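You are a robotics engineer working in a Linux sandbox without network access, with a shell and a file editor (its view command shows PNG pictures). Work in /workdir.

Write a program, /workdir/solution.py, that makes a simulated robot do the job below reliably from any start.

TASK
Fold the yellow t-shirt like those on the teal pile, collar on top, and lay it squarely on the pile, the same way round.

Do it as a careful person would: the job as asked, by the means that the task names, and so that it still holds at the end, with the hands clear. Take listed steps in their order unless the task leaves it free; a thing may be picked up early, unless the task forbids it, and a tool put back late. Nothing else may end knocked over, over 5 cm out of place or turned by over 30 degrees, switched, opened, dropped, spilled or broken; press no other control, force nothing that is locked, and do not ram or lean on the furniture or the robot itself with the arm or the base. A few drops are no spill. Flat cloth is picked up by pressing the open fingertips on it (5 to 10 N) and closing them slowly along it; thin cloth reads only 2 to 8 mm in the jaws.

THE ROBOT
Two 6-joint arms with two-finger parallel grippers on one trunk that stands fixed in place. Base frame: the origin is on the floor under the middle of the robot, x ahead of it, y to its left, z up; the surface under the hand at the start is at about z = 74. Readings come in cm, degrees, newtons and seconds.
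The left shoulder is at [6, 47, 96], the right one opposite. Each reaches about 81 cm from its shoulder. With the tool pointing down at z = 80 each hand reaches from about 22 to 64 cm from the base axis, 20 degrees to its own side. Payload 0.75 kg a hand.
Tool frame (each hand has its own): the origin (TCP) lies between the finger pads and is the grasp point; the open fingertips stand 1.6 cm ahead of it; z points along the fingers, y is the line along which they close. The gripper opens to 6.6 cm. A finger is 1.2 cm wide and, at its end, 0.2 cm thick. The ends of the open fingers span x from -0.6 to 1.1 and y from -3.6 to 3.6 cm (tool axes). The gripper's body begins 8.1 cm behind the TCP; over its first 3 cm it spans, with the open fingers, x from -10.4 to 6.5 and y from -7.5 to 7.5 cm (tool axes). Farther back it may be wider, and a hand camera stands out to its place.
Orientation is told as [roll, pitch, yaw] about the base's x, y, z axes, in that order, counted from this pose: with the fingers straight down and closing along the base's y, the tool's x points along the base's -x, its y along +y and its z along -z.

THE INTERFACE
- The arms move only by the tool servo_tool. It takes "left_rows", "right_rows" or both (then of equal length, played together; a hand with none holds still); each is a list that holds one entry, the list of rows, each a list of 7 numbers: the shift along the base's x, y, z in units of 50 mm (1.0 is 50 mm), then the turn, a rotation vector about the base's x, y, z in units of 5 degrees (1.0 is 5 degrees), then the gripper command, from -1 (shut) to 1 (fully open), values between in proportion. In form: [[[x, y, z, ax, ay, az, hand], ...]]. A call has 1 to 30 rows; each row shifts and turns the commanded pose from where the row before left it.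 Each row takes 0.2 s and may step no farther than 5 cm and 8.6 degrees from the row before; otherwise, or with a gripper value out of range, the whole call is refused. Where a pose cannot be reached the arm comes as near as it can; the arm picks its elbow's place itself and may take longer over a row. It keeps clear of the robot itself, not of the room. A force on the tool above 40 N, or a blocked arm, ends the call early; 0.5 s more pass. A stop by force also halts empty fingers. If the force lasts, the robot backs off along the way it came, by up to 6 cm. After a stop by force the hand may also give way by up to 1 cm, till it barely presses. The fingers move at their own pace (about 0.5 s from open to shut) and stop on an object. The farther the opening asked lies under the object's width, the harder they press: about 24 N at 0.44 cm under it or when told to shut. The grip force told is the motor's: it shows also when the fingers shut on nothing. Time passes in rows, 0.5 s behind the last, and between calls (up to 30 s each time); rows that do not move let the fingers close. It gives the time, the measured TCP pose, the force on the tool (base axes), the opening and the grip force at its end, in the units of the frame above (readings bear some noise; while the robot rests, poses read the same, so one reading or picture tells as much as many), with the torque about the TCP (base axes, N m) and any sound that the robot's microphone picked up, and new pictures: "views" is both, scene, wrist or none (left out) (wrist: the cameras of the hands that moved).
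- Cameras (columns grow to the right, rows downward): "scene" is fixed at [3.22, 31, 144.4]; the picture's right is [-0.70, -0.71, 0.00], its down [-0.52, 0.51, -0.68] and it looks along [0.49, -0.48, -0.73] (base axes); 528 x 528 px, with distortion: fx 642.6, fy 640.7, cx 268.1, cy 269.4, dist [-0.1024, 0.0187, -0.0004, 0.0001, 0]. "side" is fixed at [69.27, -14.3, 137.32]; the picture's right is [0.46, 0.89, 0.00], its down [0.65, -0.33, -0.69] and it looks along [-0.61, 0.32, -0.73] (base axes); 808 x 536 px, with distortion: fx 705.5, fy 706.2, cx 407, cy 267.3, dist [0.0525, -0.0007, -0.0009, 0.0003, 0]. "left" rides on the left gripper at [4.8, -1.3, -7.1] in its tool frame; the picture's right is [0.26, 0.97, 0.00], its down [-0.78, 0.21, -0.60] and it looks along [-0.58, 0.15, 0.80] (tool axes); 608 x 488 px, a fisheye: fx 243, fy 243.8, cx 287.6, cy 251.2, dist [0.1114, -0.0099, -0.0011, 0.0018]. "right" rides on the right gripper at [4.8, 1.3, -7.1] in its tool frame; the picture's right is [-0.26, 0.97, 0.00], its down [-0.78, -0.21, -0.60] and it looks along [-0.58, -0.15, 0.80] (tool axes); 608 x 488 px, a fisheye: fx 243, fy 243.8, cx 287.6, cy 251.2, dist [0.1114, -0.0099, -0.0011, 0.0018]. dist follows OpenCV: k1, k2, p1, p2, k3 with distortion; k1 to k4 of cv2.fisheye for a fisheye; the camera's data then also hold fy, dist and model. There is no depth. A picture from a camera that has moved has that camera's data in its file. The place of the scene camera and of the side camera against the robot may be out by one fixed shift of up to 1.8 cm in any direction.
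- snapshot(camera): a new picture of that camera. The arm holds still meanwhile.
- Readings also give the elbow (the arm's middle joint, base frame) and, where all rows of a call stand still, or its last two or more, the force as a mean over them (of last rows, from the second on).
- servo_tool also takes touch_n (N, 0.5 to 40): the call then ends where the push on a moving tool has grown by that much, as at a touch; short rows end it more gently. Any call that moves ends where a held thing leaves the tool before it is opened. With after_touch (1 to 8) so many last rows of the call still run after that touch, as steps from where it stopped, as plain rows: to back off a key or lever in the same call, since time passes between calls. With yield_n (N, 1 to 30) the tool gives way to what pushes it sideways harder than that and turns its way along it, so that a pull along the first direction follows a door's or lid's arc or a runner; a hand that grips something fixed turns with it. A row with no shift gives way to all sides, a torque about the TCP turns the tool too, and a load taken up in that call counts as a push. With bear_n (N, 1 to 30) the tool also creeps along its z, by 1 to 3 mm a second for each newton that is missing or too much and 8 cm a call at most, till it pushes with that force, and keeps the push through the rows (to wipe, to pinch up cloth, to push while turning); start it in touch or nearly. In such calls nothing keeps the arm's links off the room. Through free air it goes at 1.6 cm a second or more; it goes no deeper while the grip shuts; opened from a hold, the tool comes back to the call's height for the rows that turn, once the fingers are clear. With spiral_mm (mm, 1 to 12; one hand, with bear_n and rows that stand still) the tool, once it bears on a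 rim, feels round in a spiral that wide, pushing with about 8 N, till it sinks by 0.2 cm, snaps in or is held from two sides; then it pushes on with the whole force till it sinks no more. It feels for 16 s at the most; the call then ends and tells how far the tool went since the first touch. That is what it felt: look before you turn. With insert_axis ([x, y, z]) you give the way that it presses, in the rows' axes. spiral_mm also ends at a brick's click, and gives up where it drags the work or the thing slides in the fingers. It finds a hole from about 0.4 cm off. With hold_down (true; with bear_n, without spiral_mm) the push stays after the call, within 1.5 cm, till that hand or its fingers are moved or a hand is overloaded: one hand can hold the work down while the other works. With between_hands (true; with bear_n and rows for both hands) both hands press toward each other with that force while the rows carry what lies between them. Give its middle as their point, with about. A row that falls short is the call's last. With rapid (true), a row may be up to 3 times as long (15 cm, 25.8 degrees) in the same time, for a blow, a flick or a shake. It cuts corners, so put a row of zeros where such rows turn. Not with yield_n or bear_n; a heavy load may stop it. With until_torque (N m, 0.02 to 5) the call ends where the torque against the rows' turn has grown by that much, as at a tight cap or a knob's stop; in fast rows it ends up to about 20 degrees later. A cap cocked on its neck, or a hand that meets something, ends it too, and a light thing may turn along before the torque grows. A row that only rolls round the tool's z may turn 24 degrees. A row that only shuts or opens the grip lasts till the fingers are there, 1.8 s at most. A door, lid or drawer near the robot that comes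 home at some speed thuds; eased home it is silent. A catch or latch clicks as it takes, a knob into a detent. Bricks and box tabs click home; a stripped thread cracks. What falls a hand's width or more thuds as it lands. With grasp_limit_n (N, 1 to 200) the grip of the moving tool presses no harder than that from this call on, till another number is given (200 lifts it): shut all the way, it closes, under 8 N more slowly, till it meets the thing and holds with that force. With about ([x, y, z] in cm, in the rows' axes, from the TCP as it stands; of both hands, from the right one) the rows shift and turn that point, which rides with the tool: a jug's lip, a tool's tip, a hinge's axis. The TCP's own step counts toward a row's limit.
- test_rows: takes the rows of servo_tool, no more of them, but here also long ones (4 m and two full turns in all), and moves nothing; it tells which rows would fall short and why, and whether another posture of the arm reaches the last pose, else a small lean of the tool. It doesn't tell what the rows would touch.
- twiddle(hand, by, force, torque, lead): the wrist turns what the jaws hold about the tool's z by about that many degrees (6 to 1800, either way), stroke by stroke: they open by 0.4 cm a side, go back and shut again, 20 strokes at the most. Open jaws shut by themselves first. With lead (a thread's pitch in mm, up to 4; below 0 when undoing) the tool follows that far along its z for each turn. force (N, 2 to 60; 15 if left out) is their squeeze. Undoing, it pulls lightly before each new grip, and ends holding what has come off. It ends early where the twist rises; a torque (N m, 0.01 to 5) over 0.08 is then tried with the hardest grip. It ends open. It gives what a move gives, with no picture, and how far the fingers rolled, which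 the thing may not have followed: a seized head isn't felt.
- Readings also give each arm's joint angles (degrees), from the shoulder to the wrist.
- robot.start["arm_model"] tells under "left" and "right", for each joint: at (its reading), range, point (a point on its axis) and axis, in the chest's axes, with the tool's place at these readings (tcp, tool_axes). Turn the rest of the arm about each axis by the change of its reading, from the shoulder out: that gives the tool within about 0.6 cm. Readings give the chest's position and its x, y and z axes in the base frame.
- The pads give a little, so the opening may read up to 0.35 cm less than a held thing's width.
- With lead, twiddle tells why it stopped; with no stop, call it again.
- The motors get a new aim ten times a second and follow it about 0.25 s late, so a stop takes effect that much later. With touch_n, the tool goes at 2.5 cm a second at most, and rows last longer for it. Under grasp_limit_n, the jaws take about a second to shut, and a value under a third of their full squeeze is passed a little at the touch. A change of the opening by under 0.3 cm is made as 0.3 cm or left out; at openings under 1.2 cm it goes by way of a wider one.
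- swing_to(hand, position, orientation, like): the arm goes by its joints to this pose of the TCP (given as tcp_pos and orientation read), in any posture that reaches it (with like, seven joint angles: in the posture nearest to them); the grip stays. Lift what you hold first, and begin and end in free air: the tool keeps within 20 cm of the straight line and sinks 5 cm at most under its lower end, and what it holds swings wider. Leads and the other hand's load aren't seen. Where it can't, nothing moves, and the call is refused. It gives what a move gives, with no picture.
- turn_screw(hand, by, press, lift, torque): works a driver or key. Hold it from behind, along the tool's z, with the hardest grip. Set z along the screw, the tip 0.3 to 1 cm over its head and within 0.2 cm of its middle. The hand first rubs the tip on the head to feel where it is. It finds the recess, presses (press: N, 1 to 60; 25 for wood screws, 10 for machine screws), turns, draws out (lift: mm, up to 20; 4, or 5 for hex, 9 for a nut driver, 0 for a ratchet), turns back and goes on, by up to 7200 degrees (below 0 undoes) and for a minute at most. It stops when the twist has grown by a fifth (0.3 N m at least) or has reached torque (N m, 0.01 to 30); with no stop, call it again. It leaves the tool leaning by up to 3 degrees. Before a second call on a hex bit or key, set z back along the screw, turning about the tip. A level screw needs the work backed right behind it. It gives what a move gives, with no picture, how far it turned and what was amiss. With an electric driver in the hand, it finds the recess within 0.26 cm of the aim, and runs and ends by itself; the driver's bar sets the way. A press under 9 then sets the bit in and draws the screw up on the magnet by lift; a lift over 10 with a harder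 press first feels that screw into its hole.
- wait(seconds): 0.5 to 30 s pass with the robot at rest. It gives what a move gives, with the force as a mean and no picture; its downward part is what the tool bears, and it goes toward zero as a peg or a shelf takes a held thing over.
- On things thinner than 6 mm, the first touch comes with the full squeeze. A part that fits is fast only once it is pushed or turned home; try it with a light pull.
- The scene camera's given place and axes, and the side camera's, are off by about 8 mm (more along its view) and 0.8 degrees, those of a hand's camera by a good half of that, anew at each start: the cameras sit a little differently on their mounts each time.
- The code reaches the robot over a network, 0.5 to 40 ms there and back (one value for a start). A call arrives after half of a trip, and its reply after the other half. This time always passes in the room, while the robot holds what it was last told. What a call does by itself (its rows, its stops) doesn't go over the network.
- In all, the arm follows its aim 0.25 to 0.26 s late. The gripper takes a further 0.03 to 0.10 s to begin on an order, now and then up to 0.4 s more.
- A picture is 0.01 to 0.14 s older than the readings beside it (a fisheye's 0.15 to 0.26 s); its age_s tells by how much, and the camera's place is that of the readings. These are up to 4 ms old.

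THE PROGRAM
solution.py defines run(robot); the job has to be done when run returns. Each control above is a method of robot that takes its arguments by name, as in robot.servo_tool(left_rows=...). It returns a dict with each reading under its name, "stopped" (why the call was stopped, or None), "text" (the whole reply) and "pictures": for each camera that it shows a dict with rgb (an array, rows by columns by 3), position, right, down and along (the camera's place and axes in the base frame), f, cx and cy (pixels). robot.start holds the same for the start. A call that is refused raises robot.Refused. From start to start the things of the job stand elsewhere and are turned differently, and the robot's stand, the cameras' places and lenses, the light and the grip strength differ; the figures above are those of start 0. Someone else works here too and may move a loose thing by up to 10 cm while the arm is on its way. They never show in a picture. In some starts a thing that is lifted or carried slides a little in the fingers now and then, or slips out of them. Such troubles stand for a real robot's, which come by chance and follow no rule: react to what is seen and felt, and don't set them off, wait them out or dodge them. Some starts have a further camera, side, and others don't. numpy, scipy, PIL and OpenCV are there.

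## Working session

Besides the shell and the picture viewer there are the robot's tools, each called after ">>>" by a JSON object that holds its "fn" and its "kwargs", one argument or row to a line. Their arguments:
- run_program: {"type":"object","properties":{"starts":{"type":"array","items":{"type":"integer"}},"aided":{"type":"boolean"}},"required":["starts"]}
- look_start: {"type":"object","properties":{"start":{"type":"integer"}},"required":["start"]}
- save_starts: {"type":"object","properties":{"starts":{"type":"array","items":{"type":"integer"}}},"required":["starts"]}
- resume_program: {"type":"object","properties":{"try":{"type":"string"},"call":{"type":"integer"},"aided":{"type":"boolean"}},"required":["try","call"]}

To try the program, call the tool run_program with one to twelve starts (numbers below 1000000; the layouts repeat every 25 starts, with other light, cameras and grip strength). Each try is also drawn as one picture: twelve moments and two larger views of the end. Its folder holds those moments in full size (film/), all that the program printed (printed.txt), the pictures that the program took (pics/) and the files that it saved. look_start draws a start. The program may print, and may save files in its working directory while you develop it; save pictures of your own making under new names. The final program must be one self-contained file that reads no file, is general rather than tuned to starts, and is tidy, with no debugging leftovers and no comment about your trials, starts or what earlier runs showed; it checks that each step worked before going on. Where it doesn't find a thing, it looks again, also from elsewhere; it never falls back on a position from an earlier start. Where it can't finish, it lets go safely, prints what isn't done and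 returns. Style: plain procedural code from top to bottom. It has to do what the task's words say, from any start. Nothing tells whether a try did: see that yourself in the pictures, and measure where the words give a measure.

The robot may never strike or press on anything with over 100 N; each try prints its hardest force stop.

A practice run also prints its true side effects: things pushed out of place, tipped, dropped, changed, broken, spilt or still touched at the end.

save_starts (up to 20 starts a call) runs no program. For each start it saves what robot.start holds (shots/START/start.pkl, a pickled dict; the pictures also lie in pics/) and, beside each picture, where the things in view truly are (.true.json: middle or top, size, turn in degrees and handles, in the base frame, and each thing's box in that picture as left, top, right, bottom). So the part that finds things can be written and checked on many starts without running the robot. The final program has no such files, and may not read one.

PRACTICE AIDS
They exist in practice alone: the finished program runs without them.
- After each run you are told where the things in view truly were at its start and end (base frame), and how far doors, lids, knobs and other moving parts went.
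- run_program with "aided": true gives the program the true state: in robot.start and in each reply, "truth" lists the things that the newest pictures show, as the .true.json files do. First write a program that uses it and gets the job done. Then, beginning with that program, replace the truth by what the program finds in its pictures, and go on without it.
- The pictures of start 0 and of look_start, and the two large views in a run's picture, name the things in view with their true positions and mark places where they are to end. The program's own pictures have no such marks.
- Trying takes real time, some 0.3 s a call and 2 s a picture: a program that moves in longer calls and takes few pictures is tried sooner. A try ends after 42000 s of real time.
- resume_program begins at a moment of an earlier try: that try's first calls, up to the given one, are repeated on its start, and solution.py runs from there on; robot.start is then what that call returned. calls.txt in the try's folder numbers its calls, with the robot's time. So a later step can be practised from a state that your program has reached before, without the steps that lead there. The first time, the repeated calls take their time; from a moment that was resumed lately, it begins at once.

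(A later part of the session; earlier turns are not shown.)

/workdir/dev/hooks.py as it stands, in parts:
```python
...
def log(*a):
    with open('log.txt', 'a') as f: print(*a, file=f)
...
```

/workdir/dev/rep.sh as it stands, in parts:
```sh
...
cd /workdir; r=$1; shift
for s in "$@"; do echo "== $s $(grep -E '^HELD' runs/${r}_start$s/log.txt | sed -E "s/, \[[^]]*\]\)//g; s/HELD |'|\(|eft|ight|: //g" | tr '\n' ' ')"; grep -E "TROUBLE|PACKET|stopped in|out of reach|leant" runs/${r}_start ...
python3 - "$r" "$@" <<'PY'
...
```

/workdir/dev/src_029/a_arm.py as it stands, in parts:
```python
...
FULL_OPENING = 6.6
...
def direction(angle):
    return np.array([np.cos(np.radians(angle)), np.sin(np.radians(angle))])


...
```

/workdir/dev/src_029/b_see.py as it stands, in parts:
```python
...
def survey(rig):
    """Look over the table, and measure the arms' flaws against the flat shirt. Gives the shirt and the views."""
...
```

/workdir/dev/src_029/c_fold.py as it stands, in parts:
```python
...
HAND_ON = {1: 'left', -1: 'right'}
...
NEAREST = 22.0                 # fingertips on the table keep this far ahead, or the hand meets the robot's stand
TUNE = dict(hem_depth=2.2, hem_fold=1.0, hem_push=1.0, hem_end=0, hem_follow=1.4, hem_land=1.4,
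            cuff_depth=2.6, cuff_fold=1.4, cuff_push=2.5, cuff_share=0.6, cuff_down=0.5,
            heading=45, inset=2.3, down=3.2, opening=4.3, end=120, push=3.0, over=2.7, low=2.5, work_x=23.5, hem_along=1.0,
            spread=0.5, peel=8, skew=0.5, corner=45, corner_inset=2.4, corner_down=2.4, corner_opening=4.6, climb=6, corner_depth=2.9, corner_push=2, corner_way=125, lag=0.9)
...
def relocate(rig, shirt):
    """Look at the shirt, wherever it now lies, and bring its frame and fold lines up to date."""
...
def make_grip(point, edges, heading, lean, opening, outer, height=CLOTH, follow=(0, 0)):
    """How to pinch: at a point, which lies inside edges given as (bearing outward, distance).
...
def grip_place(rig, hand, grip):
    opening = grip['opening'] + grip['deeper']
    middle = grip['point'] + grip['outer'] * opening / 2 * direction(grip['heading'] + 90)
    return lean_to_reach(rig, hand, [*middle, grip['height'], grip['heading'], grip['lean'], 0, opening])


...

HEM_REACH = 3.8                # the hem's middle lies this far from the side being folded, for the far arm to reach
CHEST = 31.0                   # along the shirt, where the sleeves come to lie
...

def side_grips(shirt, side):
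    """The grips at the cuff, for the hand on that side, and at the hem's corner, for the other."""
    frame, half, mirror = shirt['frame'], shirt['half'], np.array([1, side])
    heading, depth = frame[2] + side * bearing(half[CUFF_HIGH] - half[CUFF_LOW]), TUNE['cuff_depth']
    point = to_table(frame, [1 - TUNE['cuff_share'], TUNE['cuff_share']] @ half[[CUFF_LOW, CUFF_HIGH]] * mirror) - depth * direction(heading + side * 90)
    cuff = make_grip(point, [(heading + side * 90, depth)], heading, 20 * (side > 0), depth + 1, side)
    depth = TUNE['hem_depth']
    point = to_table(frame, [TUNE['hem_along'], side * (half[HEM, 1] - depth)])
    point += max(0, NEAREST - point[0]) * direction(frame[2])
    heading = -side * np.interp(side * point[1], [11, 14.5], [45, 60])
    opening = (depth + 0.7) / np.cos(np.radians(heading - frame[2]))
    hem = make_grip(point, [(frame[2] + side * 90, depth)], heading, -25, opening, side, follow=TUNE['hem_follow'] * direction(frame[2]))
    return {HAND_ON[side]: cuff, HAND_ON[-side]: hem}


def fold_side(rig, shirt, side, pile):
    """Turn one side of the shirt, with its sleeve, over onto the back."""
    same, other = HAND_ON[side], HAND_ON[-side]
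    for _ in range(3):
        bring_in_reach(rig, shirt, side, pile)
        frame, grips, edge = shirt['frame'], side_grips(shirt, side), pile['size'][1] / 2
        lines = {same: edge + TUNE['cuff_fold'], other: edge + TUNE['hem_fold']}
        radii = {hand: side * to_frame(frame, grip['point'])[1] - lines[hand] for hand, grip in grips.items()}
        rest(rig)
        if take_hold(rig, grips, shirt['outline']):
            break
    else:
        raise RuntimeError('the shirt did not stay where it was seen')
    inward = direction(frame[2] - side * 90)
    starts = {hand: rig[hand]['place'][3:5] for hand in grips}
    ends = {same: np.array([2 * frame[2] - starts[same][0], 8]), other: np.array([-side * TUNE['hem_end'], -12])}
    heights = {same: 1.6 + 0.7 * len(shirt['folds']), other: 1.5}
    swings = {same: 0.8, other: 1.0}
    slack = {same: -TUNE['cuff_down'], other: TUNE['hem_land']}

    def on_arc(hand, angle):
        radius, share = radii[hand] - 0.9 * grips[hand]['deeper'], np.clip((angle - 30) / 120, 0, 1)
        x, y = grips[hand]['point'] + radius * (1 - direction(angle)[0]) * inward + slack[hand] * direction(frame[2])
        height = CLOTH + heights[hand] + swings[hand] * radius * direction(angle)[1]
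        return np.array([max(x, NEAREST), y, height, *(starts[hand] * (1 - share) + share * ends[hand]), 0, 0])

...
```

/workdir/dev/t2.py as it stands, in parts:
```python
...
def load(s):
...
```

View /tmp/m.png

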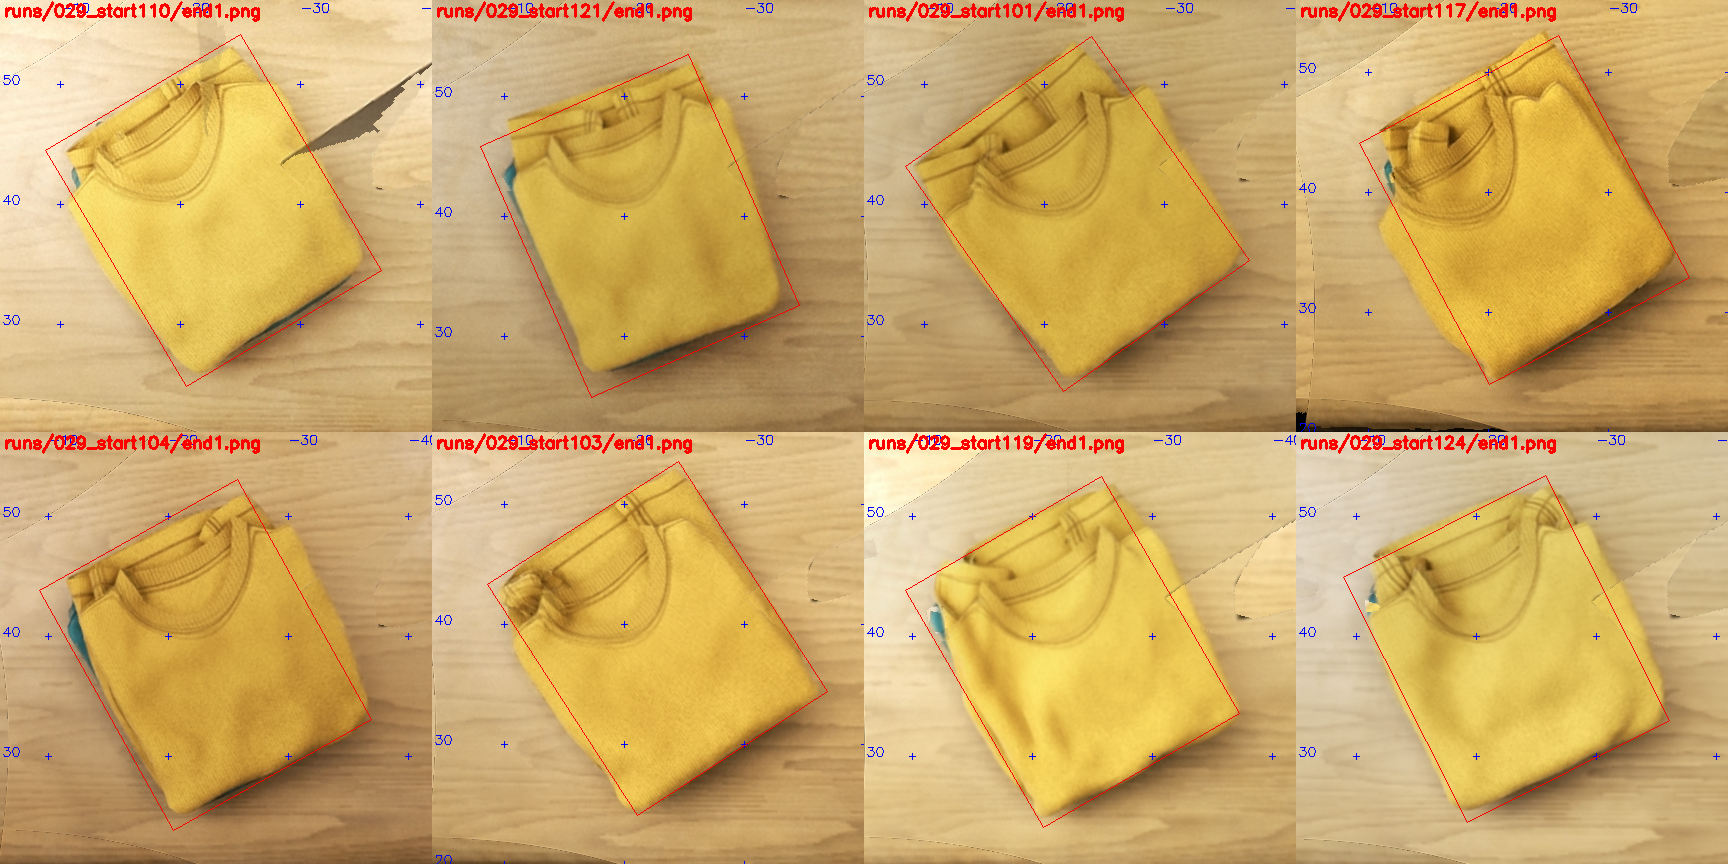

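View /workdir/runs/029_start103/film.png

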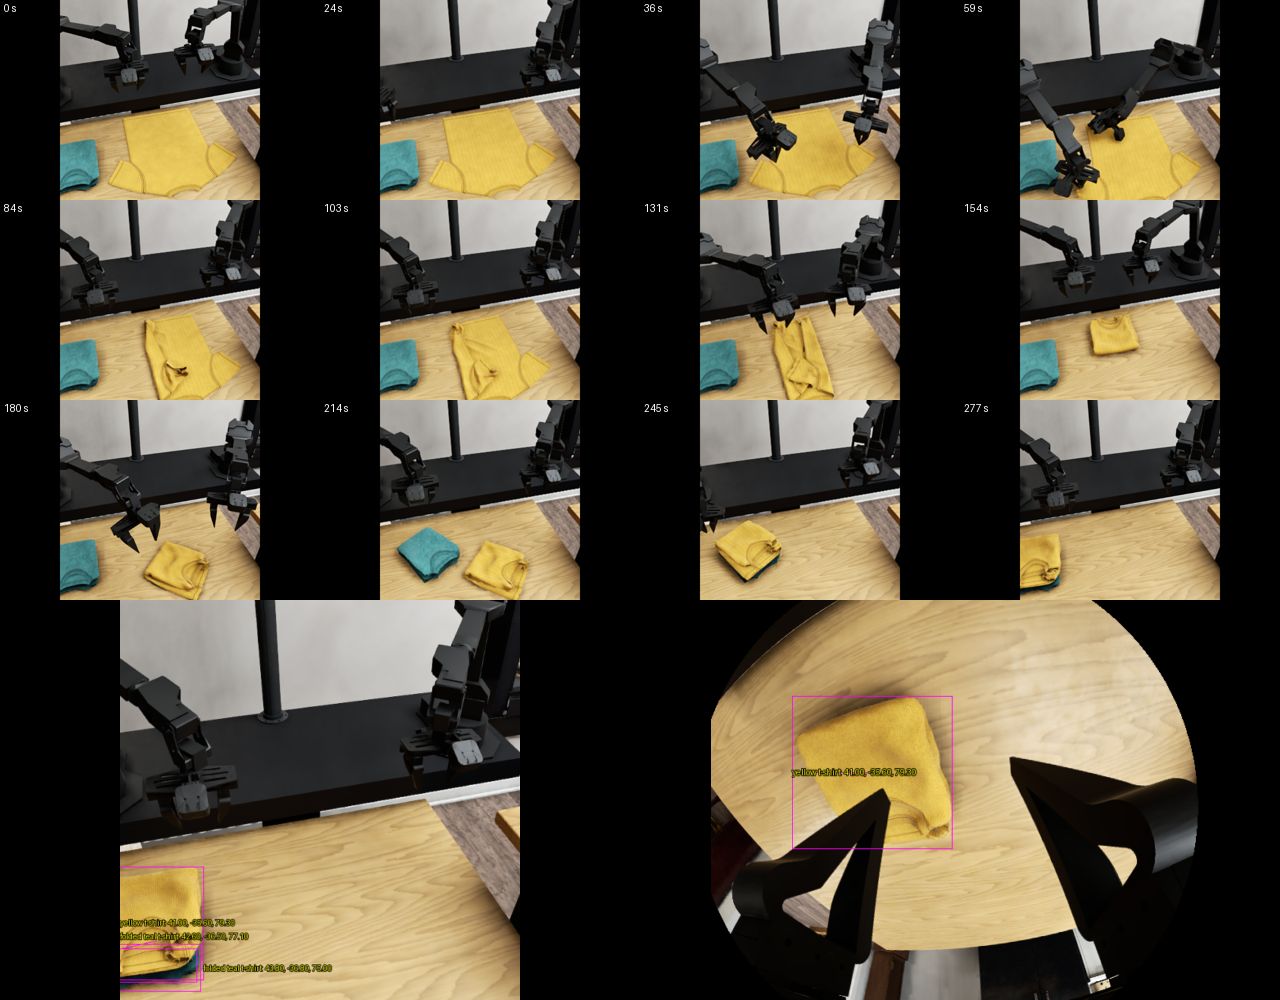

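```bash
cd /workdir && for s in 110 121 101 117 104 103 119 124; do echo == $s; grep "truth" runs/029_start$s/log.txt | sed -E "s/'own_corners.*'lies_open'/ lo/; s/'//g" | cut -c1-140 | sed -n '1p;3p;4p;$p'; done; sed -n 1,75p runs/029_start119/log.txt | cut -c1-170 | tail -48
```

```text
== 110
  truth  26 {centre: [42.5, -1.2, 74.2], top_z: 74.8,  lo: 1.0, neck: [62.8, -1.1, 74.2]}
  truth packet2 147 {centre: [53.1, 1.9, 75.3], top_z: 77.5,  lo: 0.27, neck: [59.9, 9.7, 75.9]}
  truth  155 {centre: [53.1, 1.9, 75.3], top_z: 77.5,  lo: 0.27, neck: [59.9, 9.7, 75.9]}
  truth end3 227 {centre: [30.8, -39.9, 79.3], top_z: 81.5,  lo: 0.28, neck: [40.8, -39.2, 79.4]}
== 121
  truth  26 {centre: [43.9, 4.4, 74.2], top_z: 74.8,  lo: 1.0, neck: [64.1, 2.1, 74.2]}
  truth packet2 140 {centre: [51.8, 1.9, 75.3], top_z: 77.5,  lo: 0.26, neck: [58.1, 9.0, 75.2]}
  truth  148 {centre: [51.8, 1.9, 75.3], top_z: 77.5,  lo: 0.26, neck: [58.1, 9.0, 75.2]}
  truth end6 240 {centre: [34.9, -42.2, 79.4], top_z: 81.3,  lo: 0.28, neck: [43.9, -41.1, 79.8]}
== 101
  truth  26 {centre: [42.6, 10.3, 74.2], top_z: 74.9,  lo: 1.0, neck: [62.8, 8.9, 74.2]}
  truth packet2 149 {centre: [52.1, 1.1, 75.2], top_z: 77.2,  lo: 0.29, neck: [58.8, 7.3, 75.4]}
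  truth  157 {centre: [52.1, 1.1, 75.2], top_z: 77.2,  lo: 0.29, neck: [58.8, 7.3, 75.4]}
  truth end3 224 {centre: [48.2, -30.7, 79.2], top_z: 81.3,  lo: 0.3, neck: [56.8, -30.6, 79.6]}
== 117
  truth  26 {centre: [42.1, -3.5, 74.2], top_z: 75.0,  lo: 1.0, neck: [62.4, -2.4, 74.2]}
  truth packet2 157 {centre: [51.3, 2.8, 75.2], top_z: 77.6,  lo: 0.29, neck: [56.6, 10.6, 75.3]}
  truth  165 {centre: [51.3, 2.8, 75.2], top_z: 77.6,  lo: 0.29, neck: [56.6, 10.6, 75.3]}
  truth end3 232 {centre: [44.2, -42.7, 79.3], top_z: 81.5,  lo: 0.3, neck: [52.8, -44.6, 79.6]}
== 104
  truth  26 {centre: [42.1, 5.8, 74.2], top_z: 74.8,  lo: 1.0, neck: [62.4, 5.6, 74.2]}
  truth packet2 135 {centre: [51.5, 1.0, 75.2], top_z: 77.1,  lo: 0.28, neck: [58.6, 7.6, 74.6]}
  truth  143 {centre: [51.5, 1.0, 75.2], top_z: 77.1,  lo: 0.28, neck: [58.6, 7.6, 74.6]}
  truth end5 224 {centre: [33.6, -32.0, 79.3], top_z: 81.1,  lo: 0.29, neck: [42.9, -33.7, 78.7]}
== 103
  truth  26 {centre: [42.7, 1.3, 74.2], top_z: 74.8,  lo: 1.0, neck: [63.0, 0.9, 74.2]}
  truth packet2 141 {centre: [52.5, 1.2, 75.2], top_z: 77.9,  lo: 0.29, neck: [58.9, 7.6, 74.6]}
  truth  149 {centre: [52.5, 1.2, 75.2], top_z: 77.9,  lo: 0.29, neck: [58.9, 7.6, 74.6]}
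  truth end2 189 {centre: [41.0, -35.6, 79.3], top_z: 82.0,  lo: 0.3, neck: [49.8, -36.2, 78.7]}
== 119
  truth  26 {centre: [43.1, 13.5, 74.2], top_z: 74.8,  lo: 1.0, neck: [63.3, 15.7, 74.2]}
  truth packet2 149 {centre: [48.2, 2.3, 75.2], top_z: 77.8,  lo: 0.29, neck: [53.9, 9.3, 74.9]}
  truth packet3 163 {centre: [51.7, 1.6, 75.1], top_z: 77.8,  lo: 0.29, neck: [58.4, 7.6, 74.6]}
  truth end3 241 {centre: [33.8, -33.5, 79.2], top_z: 82.1,  lo: 0.31, neck: [41.5, -29.3, 78.9]}
== 124
  truth  26 {centre: [42.9, 7.4, 74.2], top_z: 74.8,  lo: 1.0, neck: [63.2, 7.7, 74.2]}
  truth packet2 155 {centre: [52.6, 1.9, 75.3], top_z: 77.7,  lo: 0.28, neck: [58.9, 9.1, 74.7]}
  truth  163 {centre: [52.6, 1.9, 75.3], top_z: 77.7,  lo: 0.28, neck: [58.9, 9.1, 74.7]}
  truth end3 222 {centre: [33.3, -33.1, 79.3], top_z: 82.0,  lo: 0.3, neck: [41.3, -37.5, 78.7]}
FIT top0_1 [20.49 11.4   6.41] {}
SAVED top0_1 call 33
SLIDE [20.49 11.4   6.41] [23.5   3.8   2.41]
#34 t=35.6 real=49 l [36.  23.  95.   0.   0.   0.   6.6] d=[ 0.1 -0.   0.3] F=[4.5, -4.5, 0.6] o=6.6 g=0.0 
#34 t=35.6 real=49 r [ 36.  -23.   95.    0.    0.    0.    6.6] d=[-0.1  0.1  0.3] F=[3.9, 4.2, 1.3] o=6.6 g=0.1 
#35 t=38.6 real=51 l [ 29.6   2.4  87.  -85.    2.5   0.    0. ] d=[-0.1  0.2 -0.1] F=[-3.0, 5.8, -0.4] o=0.0 g=20.4 
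#35 t=38.6 real=51 r [58.4  0.6 87.  25.  42.   0.   0. ] d=[-0.2 -0.1 -0.7] F=[-6.2, -6.7, -0.4] o=0.0 g=19.1 
#36 t=39.8 real=52 l [ 29.4   2.6  76.2 -85.    2.5   0.    0. ] d=[-0.1  0.  -0. ] F=[0.1, -1.1, 1.4] o=0.0 g=20.5 
#36 t=39.8 real=52 r [58.3  0.4 76.2 25.  42.   0.   0. ] d=[ 0.  -0.1  0.1] F=[-3.8, -4.7, 1.3] o=0.0 g=19.7 
#37 t=40.7 real=66 l [ 29.4   2.6  74.4 -85.    2.5   0.    0. ] d=[ 0.  -0.2  0.6] F=[-0.8, 0.9, 9.2] o=0.0 g=20.5 
#37 t=40.7 real=66 r [58.3  0.4 74.4 25.  42.   0.   0. ] d=[0.3 0.3 1.2] F=[-6.2, -6.0, 9.5] o=0.0 g=19.4 
#38 t=42.2 real=96 l [ 29.4   2.6  74.4 -85.    2.5   0.    0. ] d=[ 0.  -0.2  0.6] F=[-0.1, 0.7, 7.7] o=0.0 g=20.6 bear
#38 t=42.2 real=96 r [58.3  0.4 74.4 25.  42.   0.   0. ] d=[0.3 0.3 1.2] F=[-5.5, -8.2, 7.0] o=0.0 g=19.2 bear
#39 t=45.0 real=161 l [ 29.4   2.6  74.4 -85.    2.5   0.    0. ] d=[ 2.9 -8.3  0.5] F=[-4.7, 10.6, 6.0] o=0.0 g=20.0 bear
#39 t=45.0 real=161 r [58.3  0.4 74.4 25.  42.   0.   0. ] d=[ 2.1 -9.3  1.1] F=[3.2, 7.3, 6.7] o=0.0 g=19.4 bear
#40 t=46.5 real=180 l [ 32.3  -5.8  87.  -85.    2.5   0.    0. ] d=[ 0.  -0.1 -1.2] F=[-0.5, 1.9, -3.0] o=0.0 g=20.7 
#40 t=46.5 real=180 r [60.4 -8.9 87.  25.  42.   0.   0. ] d=[-0.2 -1.3 -1.4] F=[-1.0, -0.8, -3.2] o=0.0 g=19.5 
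#41 t=49.5 real=183 l [36.  23.  95.   0.   0.   0.   6.6] d=[ 0.  -0.3  1.4] F=[4.6, -4.3, 0.5] o=6.57 g=0.0 
#41 t=49.5 real=183 r [ 36.  -23.   95.    0.    0.    0.    6.6] d=[0.3 0.1 1.2] F=[5.0, 3.5, 0.0] o=6.53 g=0.0 
#42 t=50.8 real=184 l [30.  15.  97.   0.  -3.   0.   6.6] d=[ 0.  -0.   0.2] F=[-3.9, 5.4, -2.7] o=6.57 g=0.1 
#42 t=50.8 real=184 r [ 30.  -15.   97.    0.   -3.    0.    6.6] d=[-0.1 -0.   0. ] F=[-2.5, -4.3, -0.9] o=6.53 g=0.1 
#45 t=52.8 real=187 l [ 50.   12.   97.  -10.    8.    0.    6.6] d=[-0.   0.2 -0.6] F=[-7.9, 6.8, -2.3] o=6.57 g=0.0 
#45 t=52.8 real=187 r [ 50.  -12.   97.   10.    8.    0.    6.6] d=[-0.  -0.  -0.4] F=[-8.4, -6.1, -3.8] o=6.53 g=0.1 
fit miss 1.4 length 45.2
FIT top0_2 [23.43  3.29  4.14] {}
SAVED top0_2 call 47
#48 t=54.9 real=191 l [36.  23.  95.   0.   0.   0.   6.6] d=[ 0.2 -0.3  0.4] F=[4.9, -4.8, 0.1] o=6.57 g=0.0 
#48 t=54.9 real=191 r [ 36.  -23.   95.    0.    0.    0.    6.6] d=[0.2 0.2 0.3] F=[4.7, 3.6, 0.5] o=6.53 g=0.1 
#49 t=57.6 real=193 r [ 55.8 -18.   89.  -28.4   0.    0.    6.6] d=[-0.3 -0.  -0.5] F=[-8.2, -4.6, -0.7] o=6.53 g=0.1 
#49 t=57.6 real=193 l [ 26.9 -12.6  89.   45.9 -47.    0.    6.6] d=[-0.2  0.2 -0.5] F=[-2.9, 4.4, 0.9] o=6.57 g=0.0 
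LIES yellow True 393 [0.29 0.34 0.52]
  edge r -118 0.5
  edge l -86 0.4
#52 t=59.1 real=199 r [ 55.2 -18.7  76.2 -28.4   0.    0.    3.6] d=[-0.2 -0.3 -0. ] F=[2.2, 1.2, 2.3] o=3.56 g=0.0 
#52 t=59.1 real=199 l [ 26.8 -12.6  76.2  45.9 -47.    0.    3.9] d=[-0.2  0.3 -0.2] F=[1.1, -0.8, 1.1] o=3.89 g=0.1 
#53 t=60.1 real=217 r [ 55.2 -18.7  74.4 -28.4   0.    0.    3.6] d=[ 0.2 -0.1  0.3] F=[-7.1, -4.3, 4.4] o=3.56 g=0.0 
#53 t=60.1 real=217 l [ 26.8 -12.6  74.4  45.9 -47.    0.    3.9] d=[ 0.5 -0.4  1.5] F=[2.6, -3.2, 17.1] o=3.89 g=0.0 
#54 t=61.6 real=257 r [ 55.2 -18.7  74.4 -28.4   0.    0.    3.6] d=[0.5 0.1 0.3] F=[-6.2, -4.2, 8.4] o=3.53 g=0.1 bear
#54 t=61.6 real=257 l [ 26.8 -12.6  74.4  45.9 -47.    0.    3.9] d=[ 0.3 -0.3  1.5] F=[2.8, -5.2, 11.2] o=3.89 g=0.1 bear
#55 t=63.5 real=307 r [ 55.2 -18.7  74.4 -28.4   0.    0.    3.6] d=[1.6 1.5 0.4] F=[-10.6, -6.0, 8.6] o=0.3 g=25.8 bear
#55 t=63.5 real=307 l [ 26.8 -12.6  74.4  45.9 -47.    0.    3.9] d=[-0.1  1.   1.5] F=[4.8, -9.8, 8.1] o=0.0 g=20.5 bear
#56 t=64.7 real=333 r [ 56.5 -17.2  77.5 -28.4   0.    0.    0. ] d=[-0.7 -0.1 -1.6] F=[1.9, 0.6, -2.3] o=0.3 g=25.7 
#56 t=64.7 real=333 l [ 26.9 -11.6  77.5  45.9 -47.    0.    0. ] d=[ 0.3  0.5 -0.3] F=[-1.6, 2.8, -0.6] o=0.0 g=20.9 
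HELD {'right': (0.3, [56.5, -16.9]), 'left': (0.0, [26.9, -11.5])}
#57 t=66.0 real=365 l [ 26.9 -13.   89.   45.9 -47.    0.    6.6] d=[ 0.1 -0.1 -0.8] F=[-0.7, 0.6, -2.6] o=6.6 g=0.0 
  edge l -86 -0.8
#59 t=67.3 real=397 l [ 26.8 -11.5  76.2  45.9 -47.    0.    4.3] d=[-0.1  0.   1.1] F=[-3.0, 4.2, 2.3] o=4.32 g=0.0 
#60 t=68.3 real=421 l [ 26.8 -11.5  74.4  45.9 -47.    0.    4.3] d=[ 0.1 -0.2  0.9] F=[2.0, -3.5, 16.7] o=4.32 g=0.1 
```

```bash
cd /workdir && cat > dev/t20.py <<'E'
import re,sys,glob
for f in sorted(glob.glob(f'runs/{sys.argv[1]}_start*/log.txt')):
    L=open(f).read().split('\n'); print('==',f.split('/')[1])
    for i,l in enumerate(L):
        if l.startswith('HELD'):
            held=eval(l[5:])
            for h,(o,p) in held.items():
                b=[m for m in L[max(0,i-14):i] if m.endswith('bear') and f' {h[0]} [' in m]
                pl=[float(x) for x in re.search(r' [lr] \[([^\]]*)\]',b[0]).group(1).split()]
                if pl[4]<-10 or len(sys.argv)>2:
                    print('  ',h[0],pl,[re.search(r'd=(\[[^\]]*\])',m).group(1) for m in b],'held',o)
E
python3 dev/t20.py 029
```

```text
== 029_start101
   l [26.1, -9.1, 74.4, 45.0, -25.0, 0.0, 4.0] ['[ 0.2 -0.6  0.4]', '[0.1 0.3 0.4]'] held 0.26
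   r [25.4, 11.3, 74.4, -45.0, -30.0, 0.0, 4.3] ['[0.  0.6 0.3]', '[-0.3 -0.2  0.3]'] held 0.18
== 029_start103
   l [26.2, -13.7, 74.4, 50.5, -47.0, 0.0, 4.7] ['[-0.1 -0.1  0.4]', '[-0.7  1.1  0.5]'] held 0.0
   l [26.2, -13.7, 74.4, 50.5, -47.0, 0.0, 4.7] ['[-0.1 -0.1  0.4]', '[-0.7  1.1  0.5]', '[-0.1  0.1 -0.1]', '[-0.6  1.4  0.1]'] held 0.25
   r [26.2, 11.4, 74.4, -45.0, -47.0, 0.0, 4.1] ['[-0.  -0.1  0. ]', '[-0.3 -1.1  0.1]'] held 0.2
== 029_start104
   l [26.2, -8.5, 74.4, 45.0, -25.0, 0.0, 4.1] ['[ 0.2 -0.6  0.3]', '[-0.1  0.3  0.2]'] held 0.32
   r [26.0, 12.0, 74.4, -45.8, -47.0, 0.0, 4.1] ['[-0.  0. -0.]', '[-0.3 -0.9 -0.1]'] held 0.18
== 029_start110
   r [25.8, 10.0, 74.4, -45.0, -25.0, 0.0, 4.2] ['[0.3 0.5 0.5]', '[ 0.  -0.5  0.4]'] held 0.19
   l [25.7, -11.6, 74.4, 45.0, -34.0, 0.0, 4.1] ['[ 0.1 -0.6 -0.1]', '[-0.4  0.1 -0.1]'] held 0.23
== 029_start117
   r [25.8, 7.8, 74.4, -45.0, -25.0, 0.0, 4.2] ['[0.1 0.6 0.3]', '[-0.2 -0.2  0.2]'] held 0.19
   l [26.2, -11.5, 74.4, 45.0, -37.0, 0.0, 4.1] ['[ 0.2 -0.6  0. ]', '[-0.2  0.2 -0. ]'] held 0.24
== 029_start119
   l [26.8, -12.6, 74.4, 45.9, -47.0, 0.0, 3.9] ['[ 0.3 -0.3  1.5]', '[-0.1  1.   1.5]'] held 0.0
   l [26.8, -12.6, 74.4, 45.9, -47.0, 0.0, 3.9] ['[ 0.3 -0.3  1.5]', '[-0.1  1.   1.5]', '[-0.1  0.   0.8]', '[-0.6  1.4  0.8]'] held 0.0
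   l [26.8, -11.5, 74.4, 45.9, -47.0, 0.0, 4.3] ['[-0.1  0.   0.8]', '[-0.6  1.4  0.8]', '[ 0.2 -0.5  0.6]', '[-0.2  0.5  0.6]'] held 0.36
   r [25.5, 11.0, 74.4, -45.0, -27.5, 0.0, 4.4] ['[-0.   0.6  0.5]', '[-0.4 -0.3  0.5]'] held 0.23
== 029_start121
   l [25.7, -8.9, 74.4, 45.0, -25.0, 0.0, 4.7] ['[ 0.2 -0.5  0.1]', '[-0.1  0.4  0.1]'] held 0.25
   r [26.3, 11.8, 74.4, -45.0, -47.0, 0.0, 4.0] ['[-0.   0.2  0.3]', '[-0.3 -1.   0.4]'] held 0.0
   r [26.3, 11.8, 74.4, -45.0, -47.0, 0.0, 4.0] ['[-0.   0.2  0.3]', '[-0.3 -1.   0.4]', '[0.1 0.5 0. ]', '[-0.3 -0.5 -0. ]'] held 0.21
== 029_start124
   l [26.6, -12.5, 74.4, 46.2, -47.0, 0.0, 4.1] ['[ 0.3 -0.2  1. ]', '[0.  1.1 0.9]'] held 0.0
   l [26.6, -12.5, 74.4, 46.2, -47.0, 0.0, 4.1] ['[ 0.3 -0.2  1. ]', '[0.  1.1 0.9]', '[ 0.  -0.2  0.5]', '[-0.4  1.3  0.5]'] held 0.29
   r [25.9, 12.1, 74.4, -46.5, -47.0, 0.0, 4.3] ['[0.1 0.1 0.1]', '[-0.2 -0.9  0.2]'] held 0.17
```

```bash
cd /workdir && cat dev/hems.py && python3 dev/hems.py 029 110 121 101 117 104 103 119 124
```

```text
import sys, cv2, numpy as np, glob, re
r=sys.argv[1]; S=sys.argv[2:]; rows=[]
for s in S:
    L=open(f'runs/{r}_start{s}/log.txt').read(); out=[]
    for name in ('top1_1','top2_1'):
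        m=re.search(r'FIT '+name+r' \[\s*(\S+)\s+(\S+)\s+([^\]\s]+)',L)
        im=cv2.imread(f'runs/{r}_start{s}/{name}.png')
        if im is None or not m: out.append(np.zeros((260,400,3),np.uint8)); continue
        x,y=float(m[1]),float(m[2]); y1=18 if name=='top2_1' else 34
        M=np.array([[1,0,-((y1-y-12.5)*12)],[0,1,-((70-x-14.25)*12)]])*4/3
        o=cv2.warpAffine(im,M,(400,260),flags=cv2.INTER_CUBIC); cv2.putText(o,f'{s} {name} x{x}',(3,16),0,.55,(0,0,255),2); out.append(o)
    rows.append(np.hstack(out))
if len(rows)%2: rows.append(rows[0]*0)
cv2.imwrite('/tmp/m.png',np.vstack([np.hstack(rows[i:i+2]) for i in range(0,len(rows),2)]))
```

View /tmp/m.png

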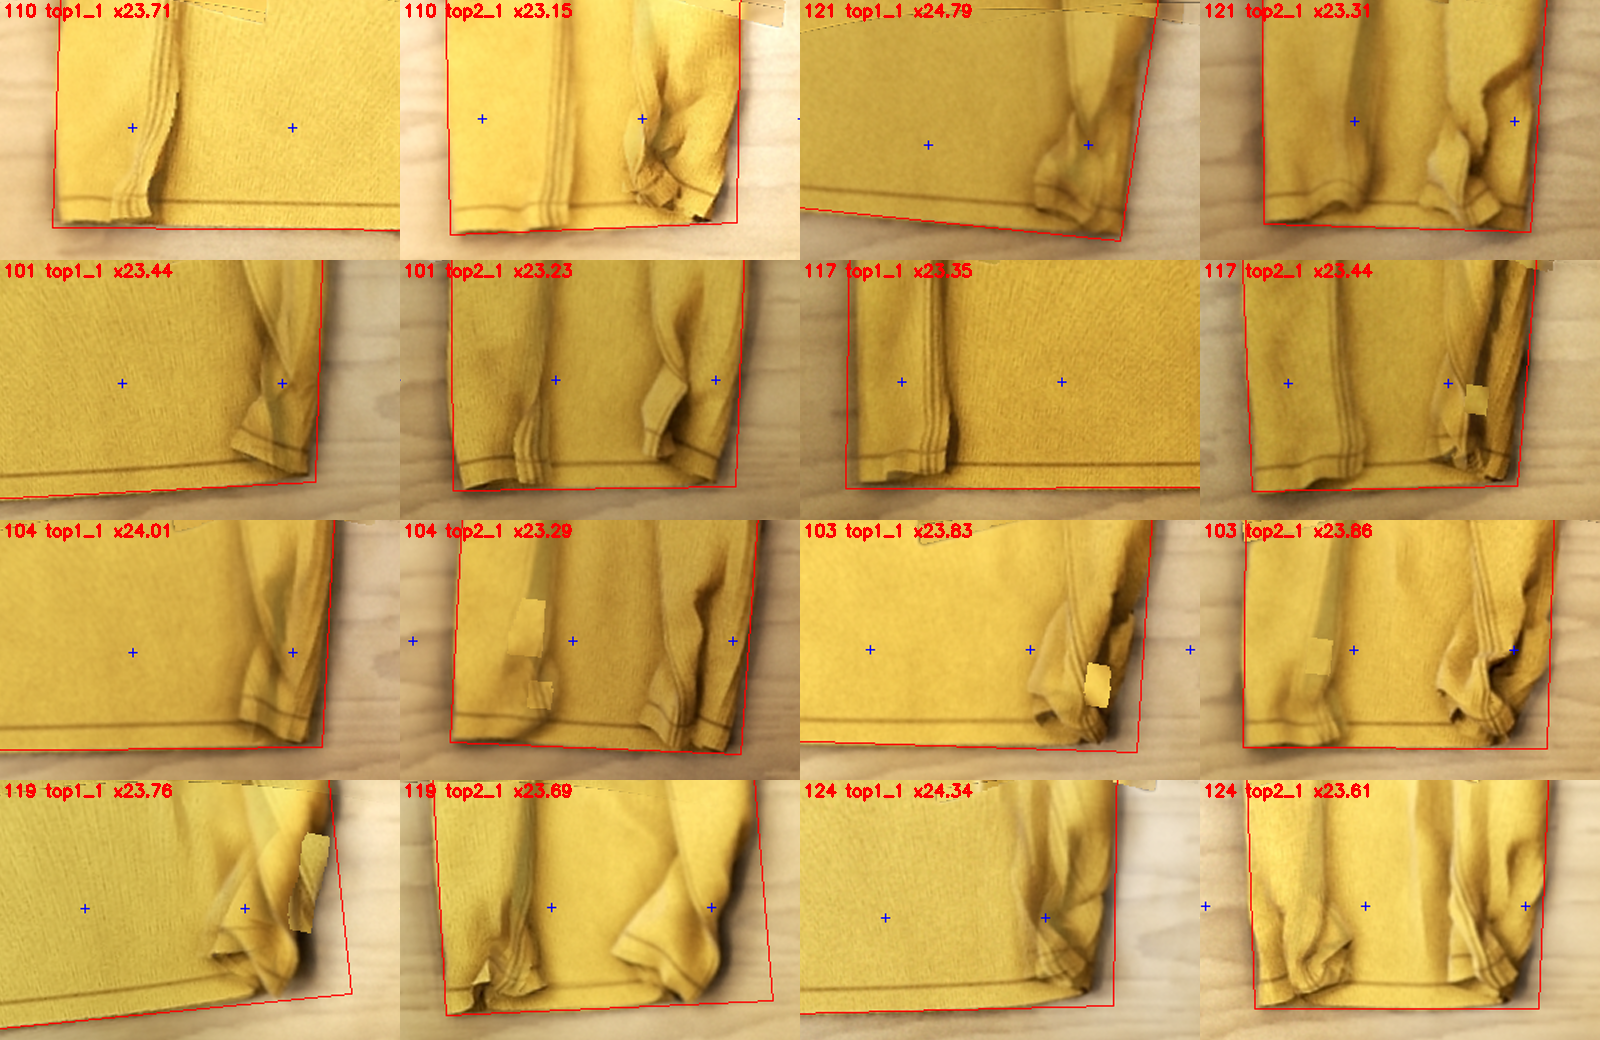

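```bash
cd /workdir && cat > dev/stages.py <<'E'
import sys, cv2, numpy as np, glob, pickle
r=sys.argv[1]; S=sys.argv[2:]; cols=[]; w=min(1760//len(S),300)
for s in S:
    out=[]; d=f'runs/{r}_start{s}/'
    P=sorted(glob.glob(d+'packet*.pkl')); E=sorted(glob.glob(d+'end*.pkl'))
    for f in [P[0] if P else None, P[-1] if P else None, E[0] if E else None]:
        if f is None: out.append(np.zeros((w,w,3),np.uint8)); continue
        fr=pickle.load(open(f,'rb'))['packet']['frame']; c=np.round(fr[:2]); im=cv2.imread(f[:-3]+'png')
        cen=(216-(fr[1]-c[1])*12,216-(fr[0]-c[0])*12)
        M=cv2.getRotationMatrix2D(cen,-fr[2],w/(27*12)); M[:,2]+=np.array([w/2,w/2])-cen
        o=cv2.warpAffine(im,M,(w,w),flags=cv2.INTER_CUBIC); cv2.line(o,(w//2,0),(w//2,w//3),(255,0,0),1); cv2.putText(o,s,(3,w-6),0,.5,(0,0,255),2); out.append(o)
    cols.append(np.vstack(out))
cv2.imwrite('/tmp/m.png',np.hstack(cols))
E
python3 dev/stages.py 029 110 121 101 117 104 103 119 124
```

```text
(no output)
```

View /tmp/m.png

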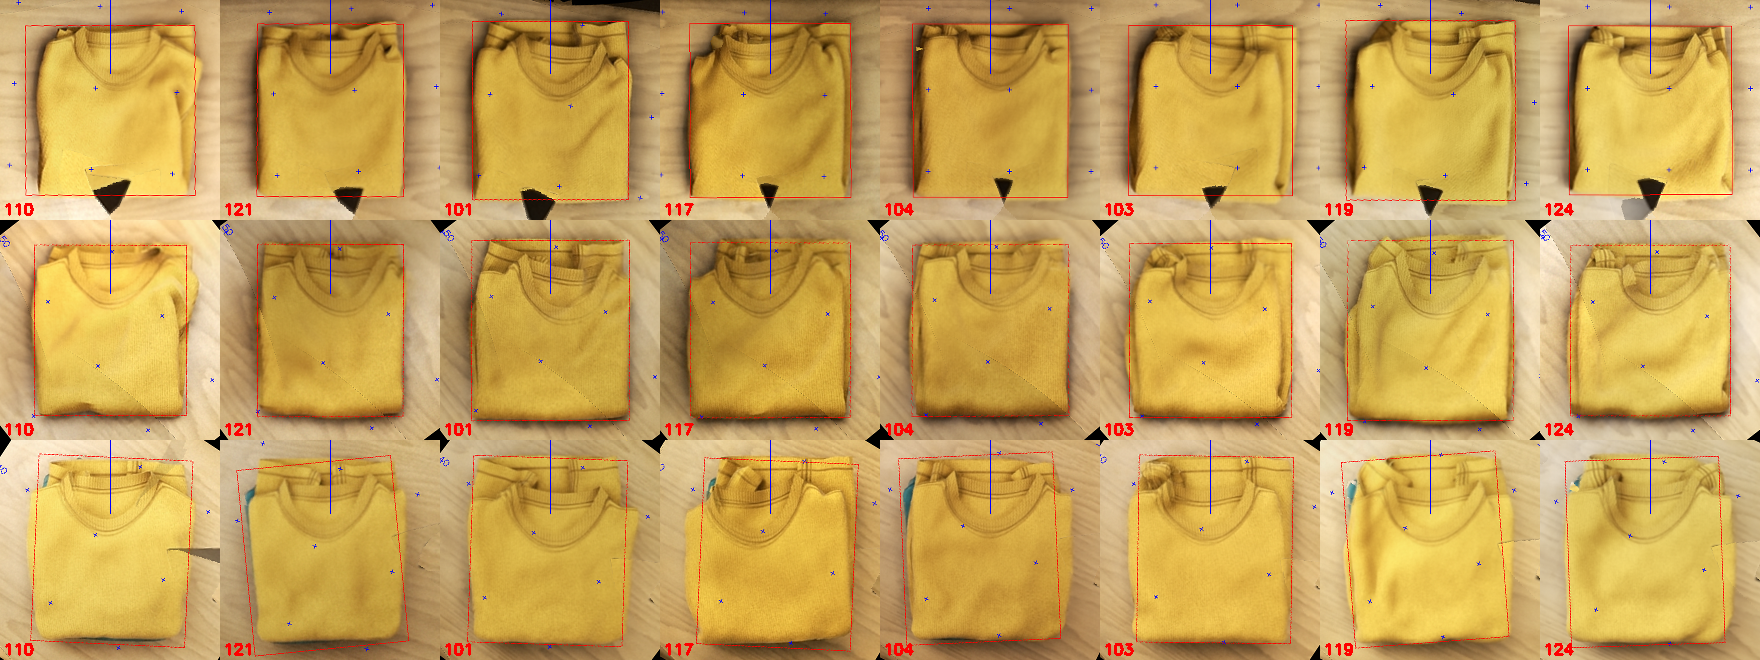

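```bash
cd /workdir && python3 - <<'E'
import re
p='src/c_fold.py'; s=open(p).read()
s=s.replace("TUNE = dict(hem_depth=2.2,","TUNE = dict(hem_tilt=0, hem_heading=45, hem_depth=2.2,").replace("over=2.7","over=2.0")
s=s.replace("HEM_REACH = 3.8 ","HEM_REACH = 4.3 ")
s=s.replace("def side_grips(shirt, side):","def side_grips(rig, shirt, side):").replace("side_grips(shirt, side), pile","side_grips(rig, shirt, side), pile")
old=s[s.index("    heading = -side * np.interp(side * point[1]"):s.index("    return {HAND_ON[side]: cuff")]
new='''    for heading in -side * np.arange(TUNE['hem_heading'], 66, 2):
        opening = min((depth + 0.7) / direction(heading - frame[2])[0], FULL_OPENING)
        hem = make_grip(point, [(frame[2] + side * 90, depth)], heading, -25, opening, side, follow=TUNE['hem_follow'] * direction(frame[2]))
        if grip_place(rig, HAND_ON[-side], hem)[4] > -30:
            break
'''
s=s.replace(old,new)
s=s.replace("starts = {hand: rig[hand]['place'][3:5] for hand in grips}","starts = {hand: rig[hand]['place'][3:6] for hand in grips}")
s=s.replace("starts[same][0], 8]), other: np.array([-side * TUNE['hem_end'], -12])}","starts[same][0], 8, 0]), other: np.array([-side * TUNE['hem_end'], -12, side * TUNE['hem_tilt']])}")
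s=s.replace("share * ends[hand]), 0, 0])","share * ends[hand]), 0])")
open(p,'w').write(s)
E
cat > dev/e19.py <<'E'
V = {129: {}, 154: dict(hem_push=2.5, hem_fold=1.6), 179: dict(hem_depth=1.7), 204: dict(hem_heading=30),
     229: dict(hem_tilt=30), 254: dict(hem_tilt=30, hem_push=0, hem_fold=0.5), 279: dict(hem_tilt=40, hem_depth=1.9), 304: dict(hem_along=2.0),
     329: dict(hem_along=0.2), 354: dict(hem_follow=0.4, hem_land=0.7), 379: dict(hem_heading=20, hem_depth=2.0, hem_along=1.8, hem_follow=0.5, hem_land=0.5), 404: dict(hem_depth=1.5, hem_tilt=30)}
def do_job(rig, pile):
    shirt, views = survey(rig)
    pile.update({'frame': np.array([35.4, -31.5, -9.]), 'size': np.array([22.9, 18.9])})
    fold_side(rig, shirt, -1, pile)
    relocate(rig, shirt)
E
dev/build.sh dev/e19.py; grep -n -B2 -A6 "hand on the other arm" runs/029_start119/log.txt | cut -c1-200; grep -B8 "hand on the other arm" runs/029_start119/log.txt | head -6 | cut -c1-150
```

```text
1221 solution.py
209-#140 t=183.5 real=1805 l [ 56.6   7.2  75.4 -86.4   0.    0.    0. ] d=[ 2.6  0.5 -0.3] F=[-4.8, 7.7, 3.0] o=0.0 g=20.3 bear
210-#140 t=183.5 real=1805 r [43.7 -3.  75.1 -6.4  0.   0.   0. ] d=[-0.9  2.6  0.3] F=[-3.9, -11.7, 1.8] o=0.0 g=18.2 bear
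211:   TEXT 140 4 stopped in row 4 (left hand): the arm was blocked (hand on the other arm); the commanded pose is now the measured one stops so far: 1 / stopped in row 4 (left hand): the arm was bloc
212-#140 t=183.5 real=1805 l [  59.1    7.7   75.1 -107.8    0.     0.     0. ] d=[0. 0. 0.] F=[-4.8, 7.7, 3.0] o=0.0 g=20.3 
213-#140 t=183.5 real=1805 r [ 42.9  -0.4  75.4 -27.8   0.    0.    0. ] d=[0. 0. 0.] F=[-3.9, -11.7, 1.8] o=0.0 g=18.2 
214-   TEXT 141 5 None stops so far: 1
215-#141 t=185.0 real=1826 l [  59.1    7.7   87.  -107.8    0.     0.     0. ] d=[ 0.  -0.3  0.1] F=[-0.4, 0.1, -2.2] o=0.0 g=20.8 
216-#141 t=185.0 real=1826 r [ 42.9  -0.4  87.  -27.8   0.    0.    0. ] d=[-0.8  1.  -0.8] F=[0.2, -0.6, -2.8] o=0.0 g=17.7 
217-   TEXT 142 15 None stops so far: 1
#137 t=174.3 real=1599 l [24.8  1.4 75.  27.8  0.   0.   0. ] d=[-0.3 -0.1  0.4] F=[-4.2, 0.9, 8.6] o=0.0 g=20.2 
#137 t=174.3 real=1599 r [ 39.3  -6.6  75.  107.8   0.    0.    0. ] d=[ 0.2 -0.   0.1] F=[0.9, -7.8, 4.2] o=0.0 g=17.8 
#138 t=175.8 real=1628 l [24.8  1.4 75.  27.8  0.   0.   0. ] d=[-0.3 -0.2  0.4] F=[-5.6, 3.6, 6.7] o=0.0 g=21.3 bear
#138 t=175.8 real=1628 r [ 39.3  -6.6  75.  107.8   0.    0.    0. ] d=[0.2 0.  0.1] F=[-1.3, -9.9, 6.2] o=0.0 g=17.8 bear
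#139 t=182.2 real=1775 l [24.6  1.2 75.4 27.8  0.   0.   0. ] d=[33.   6.6 -0.3] F=[11.9, -7.3, 9.8] o=0.0 g=20.8 bear
#139 t=182.2 real=1775 r [ 39.5  -6.6  75.1 107.8   0.    0.    0. ] d=[2.3 5.2 0.1] F=[-13.7, -7.7, 7.4] o=0.0 g=18.2 bear
```

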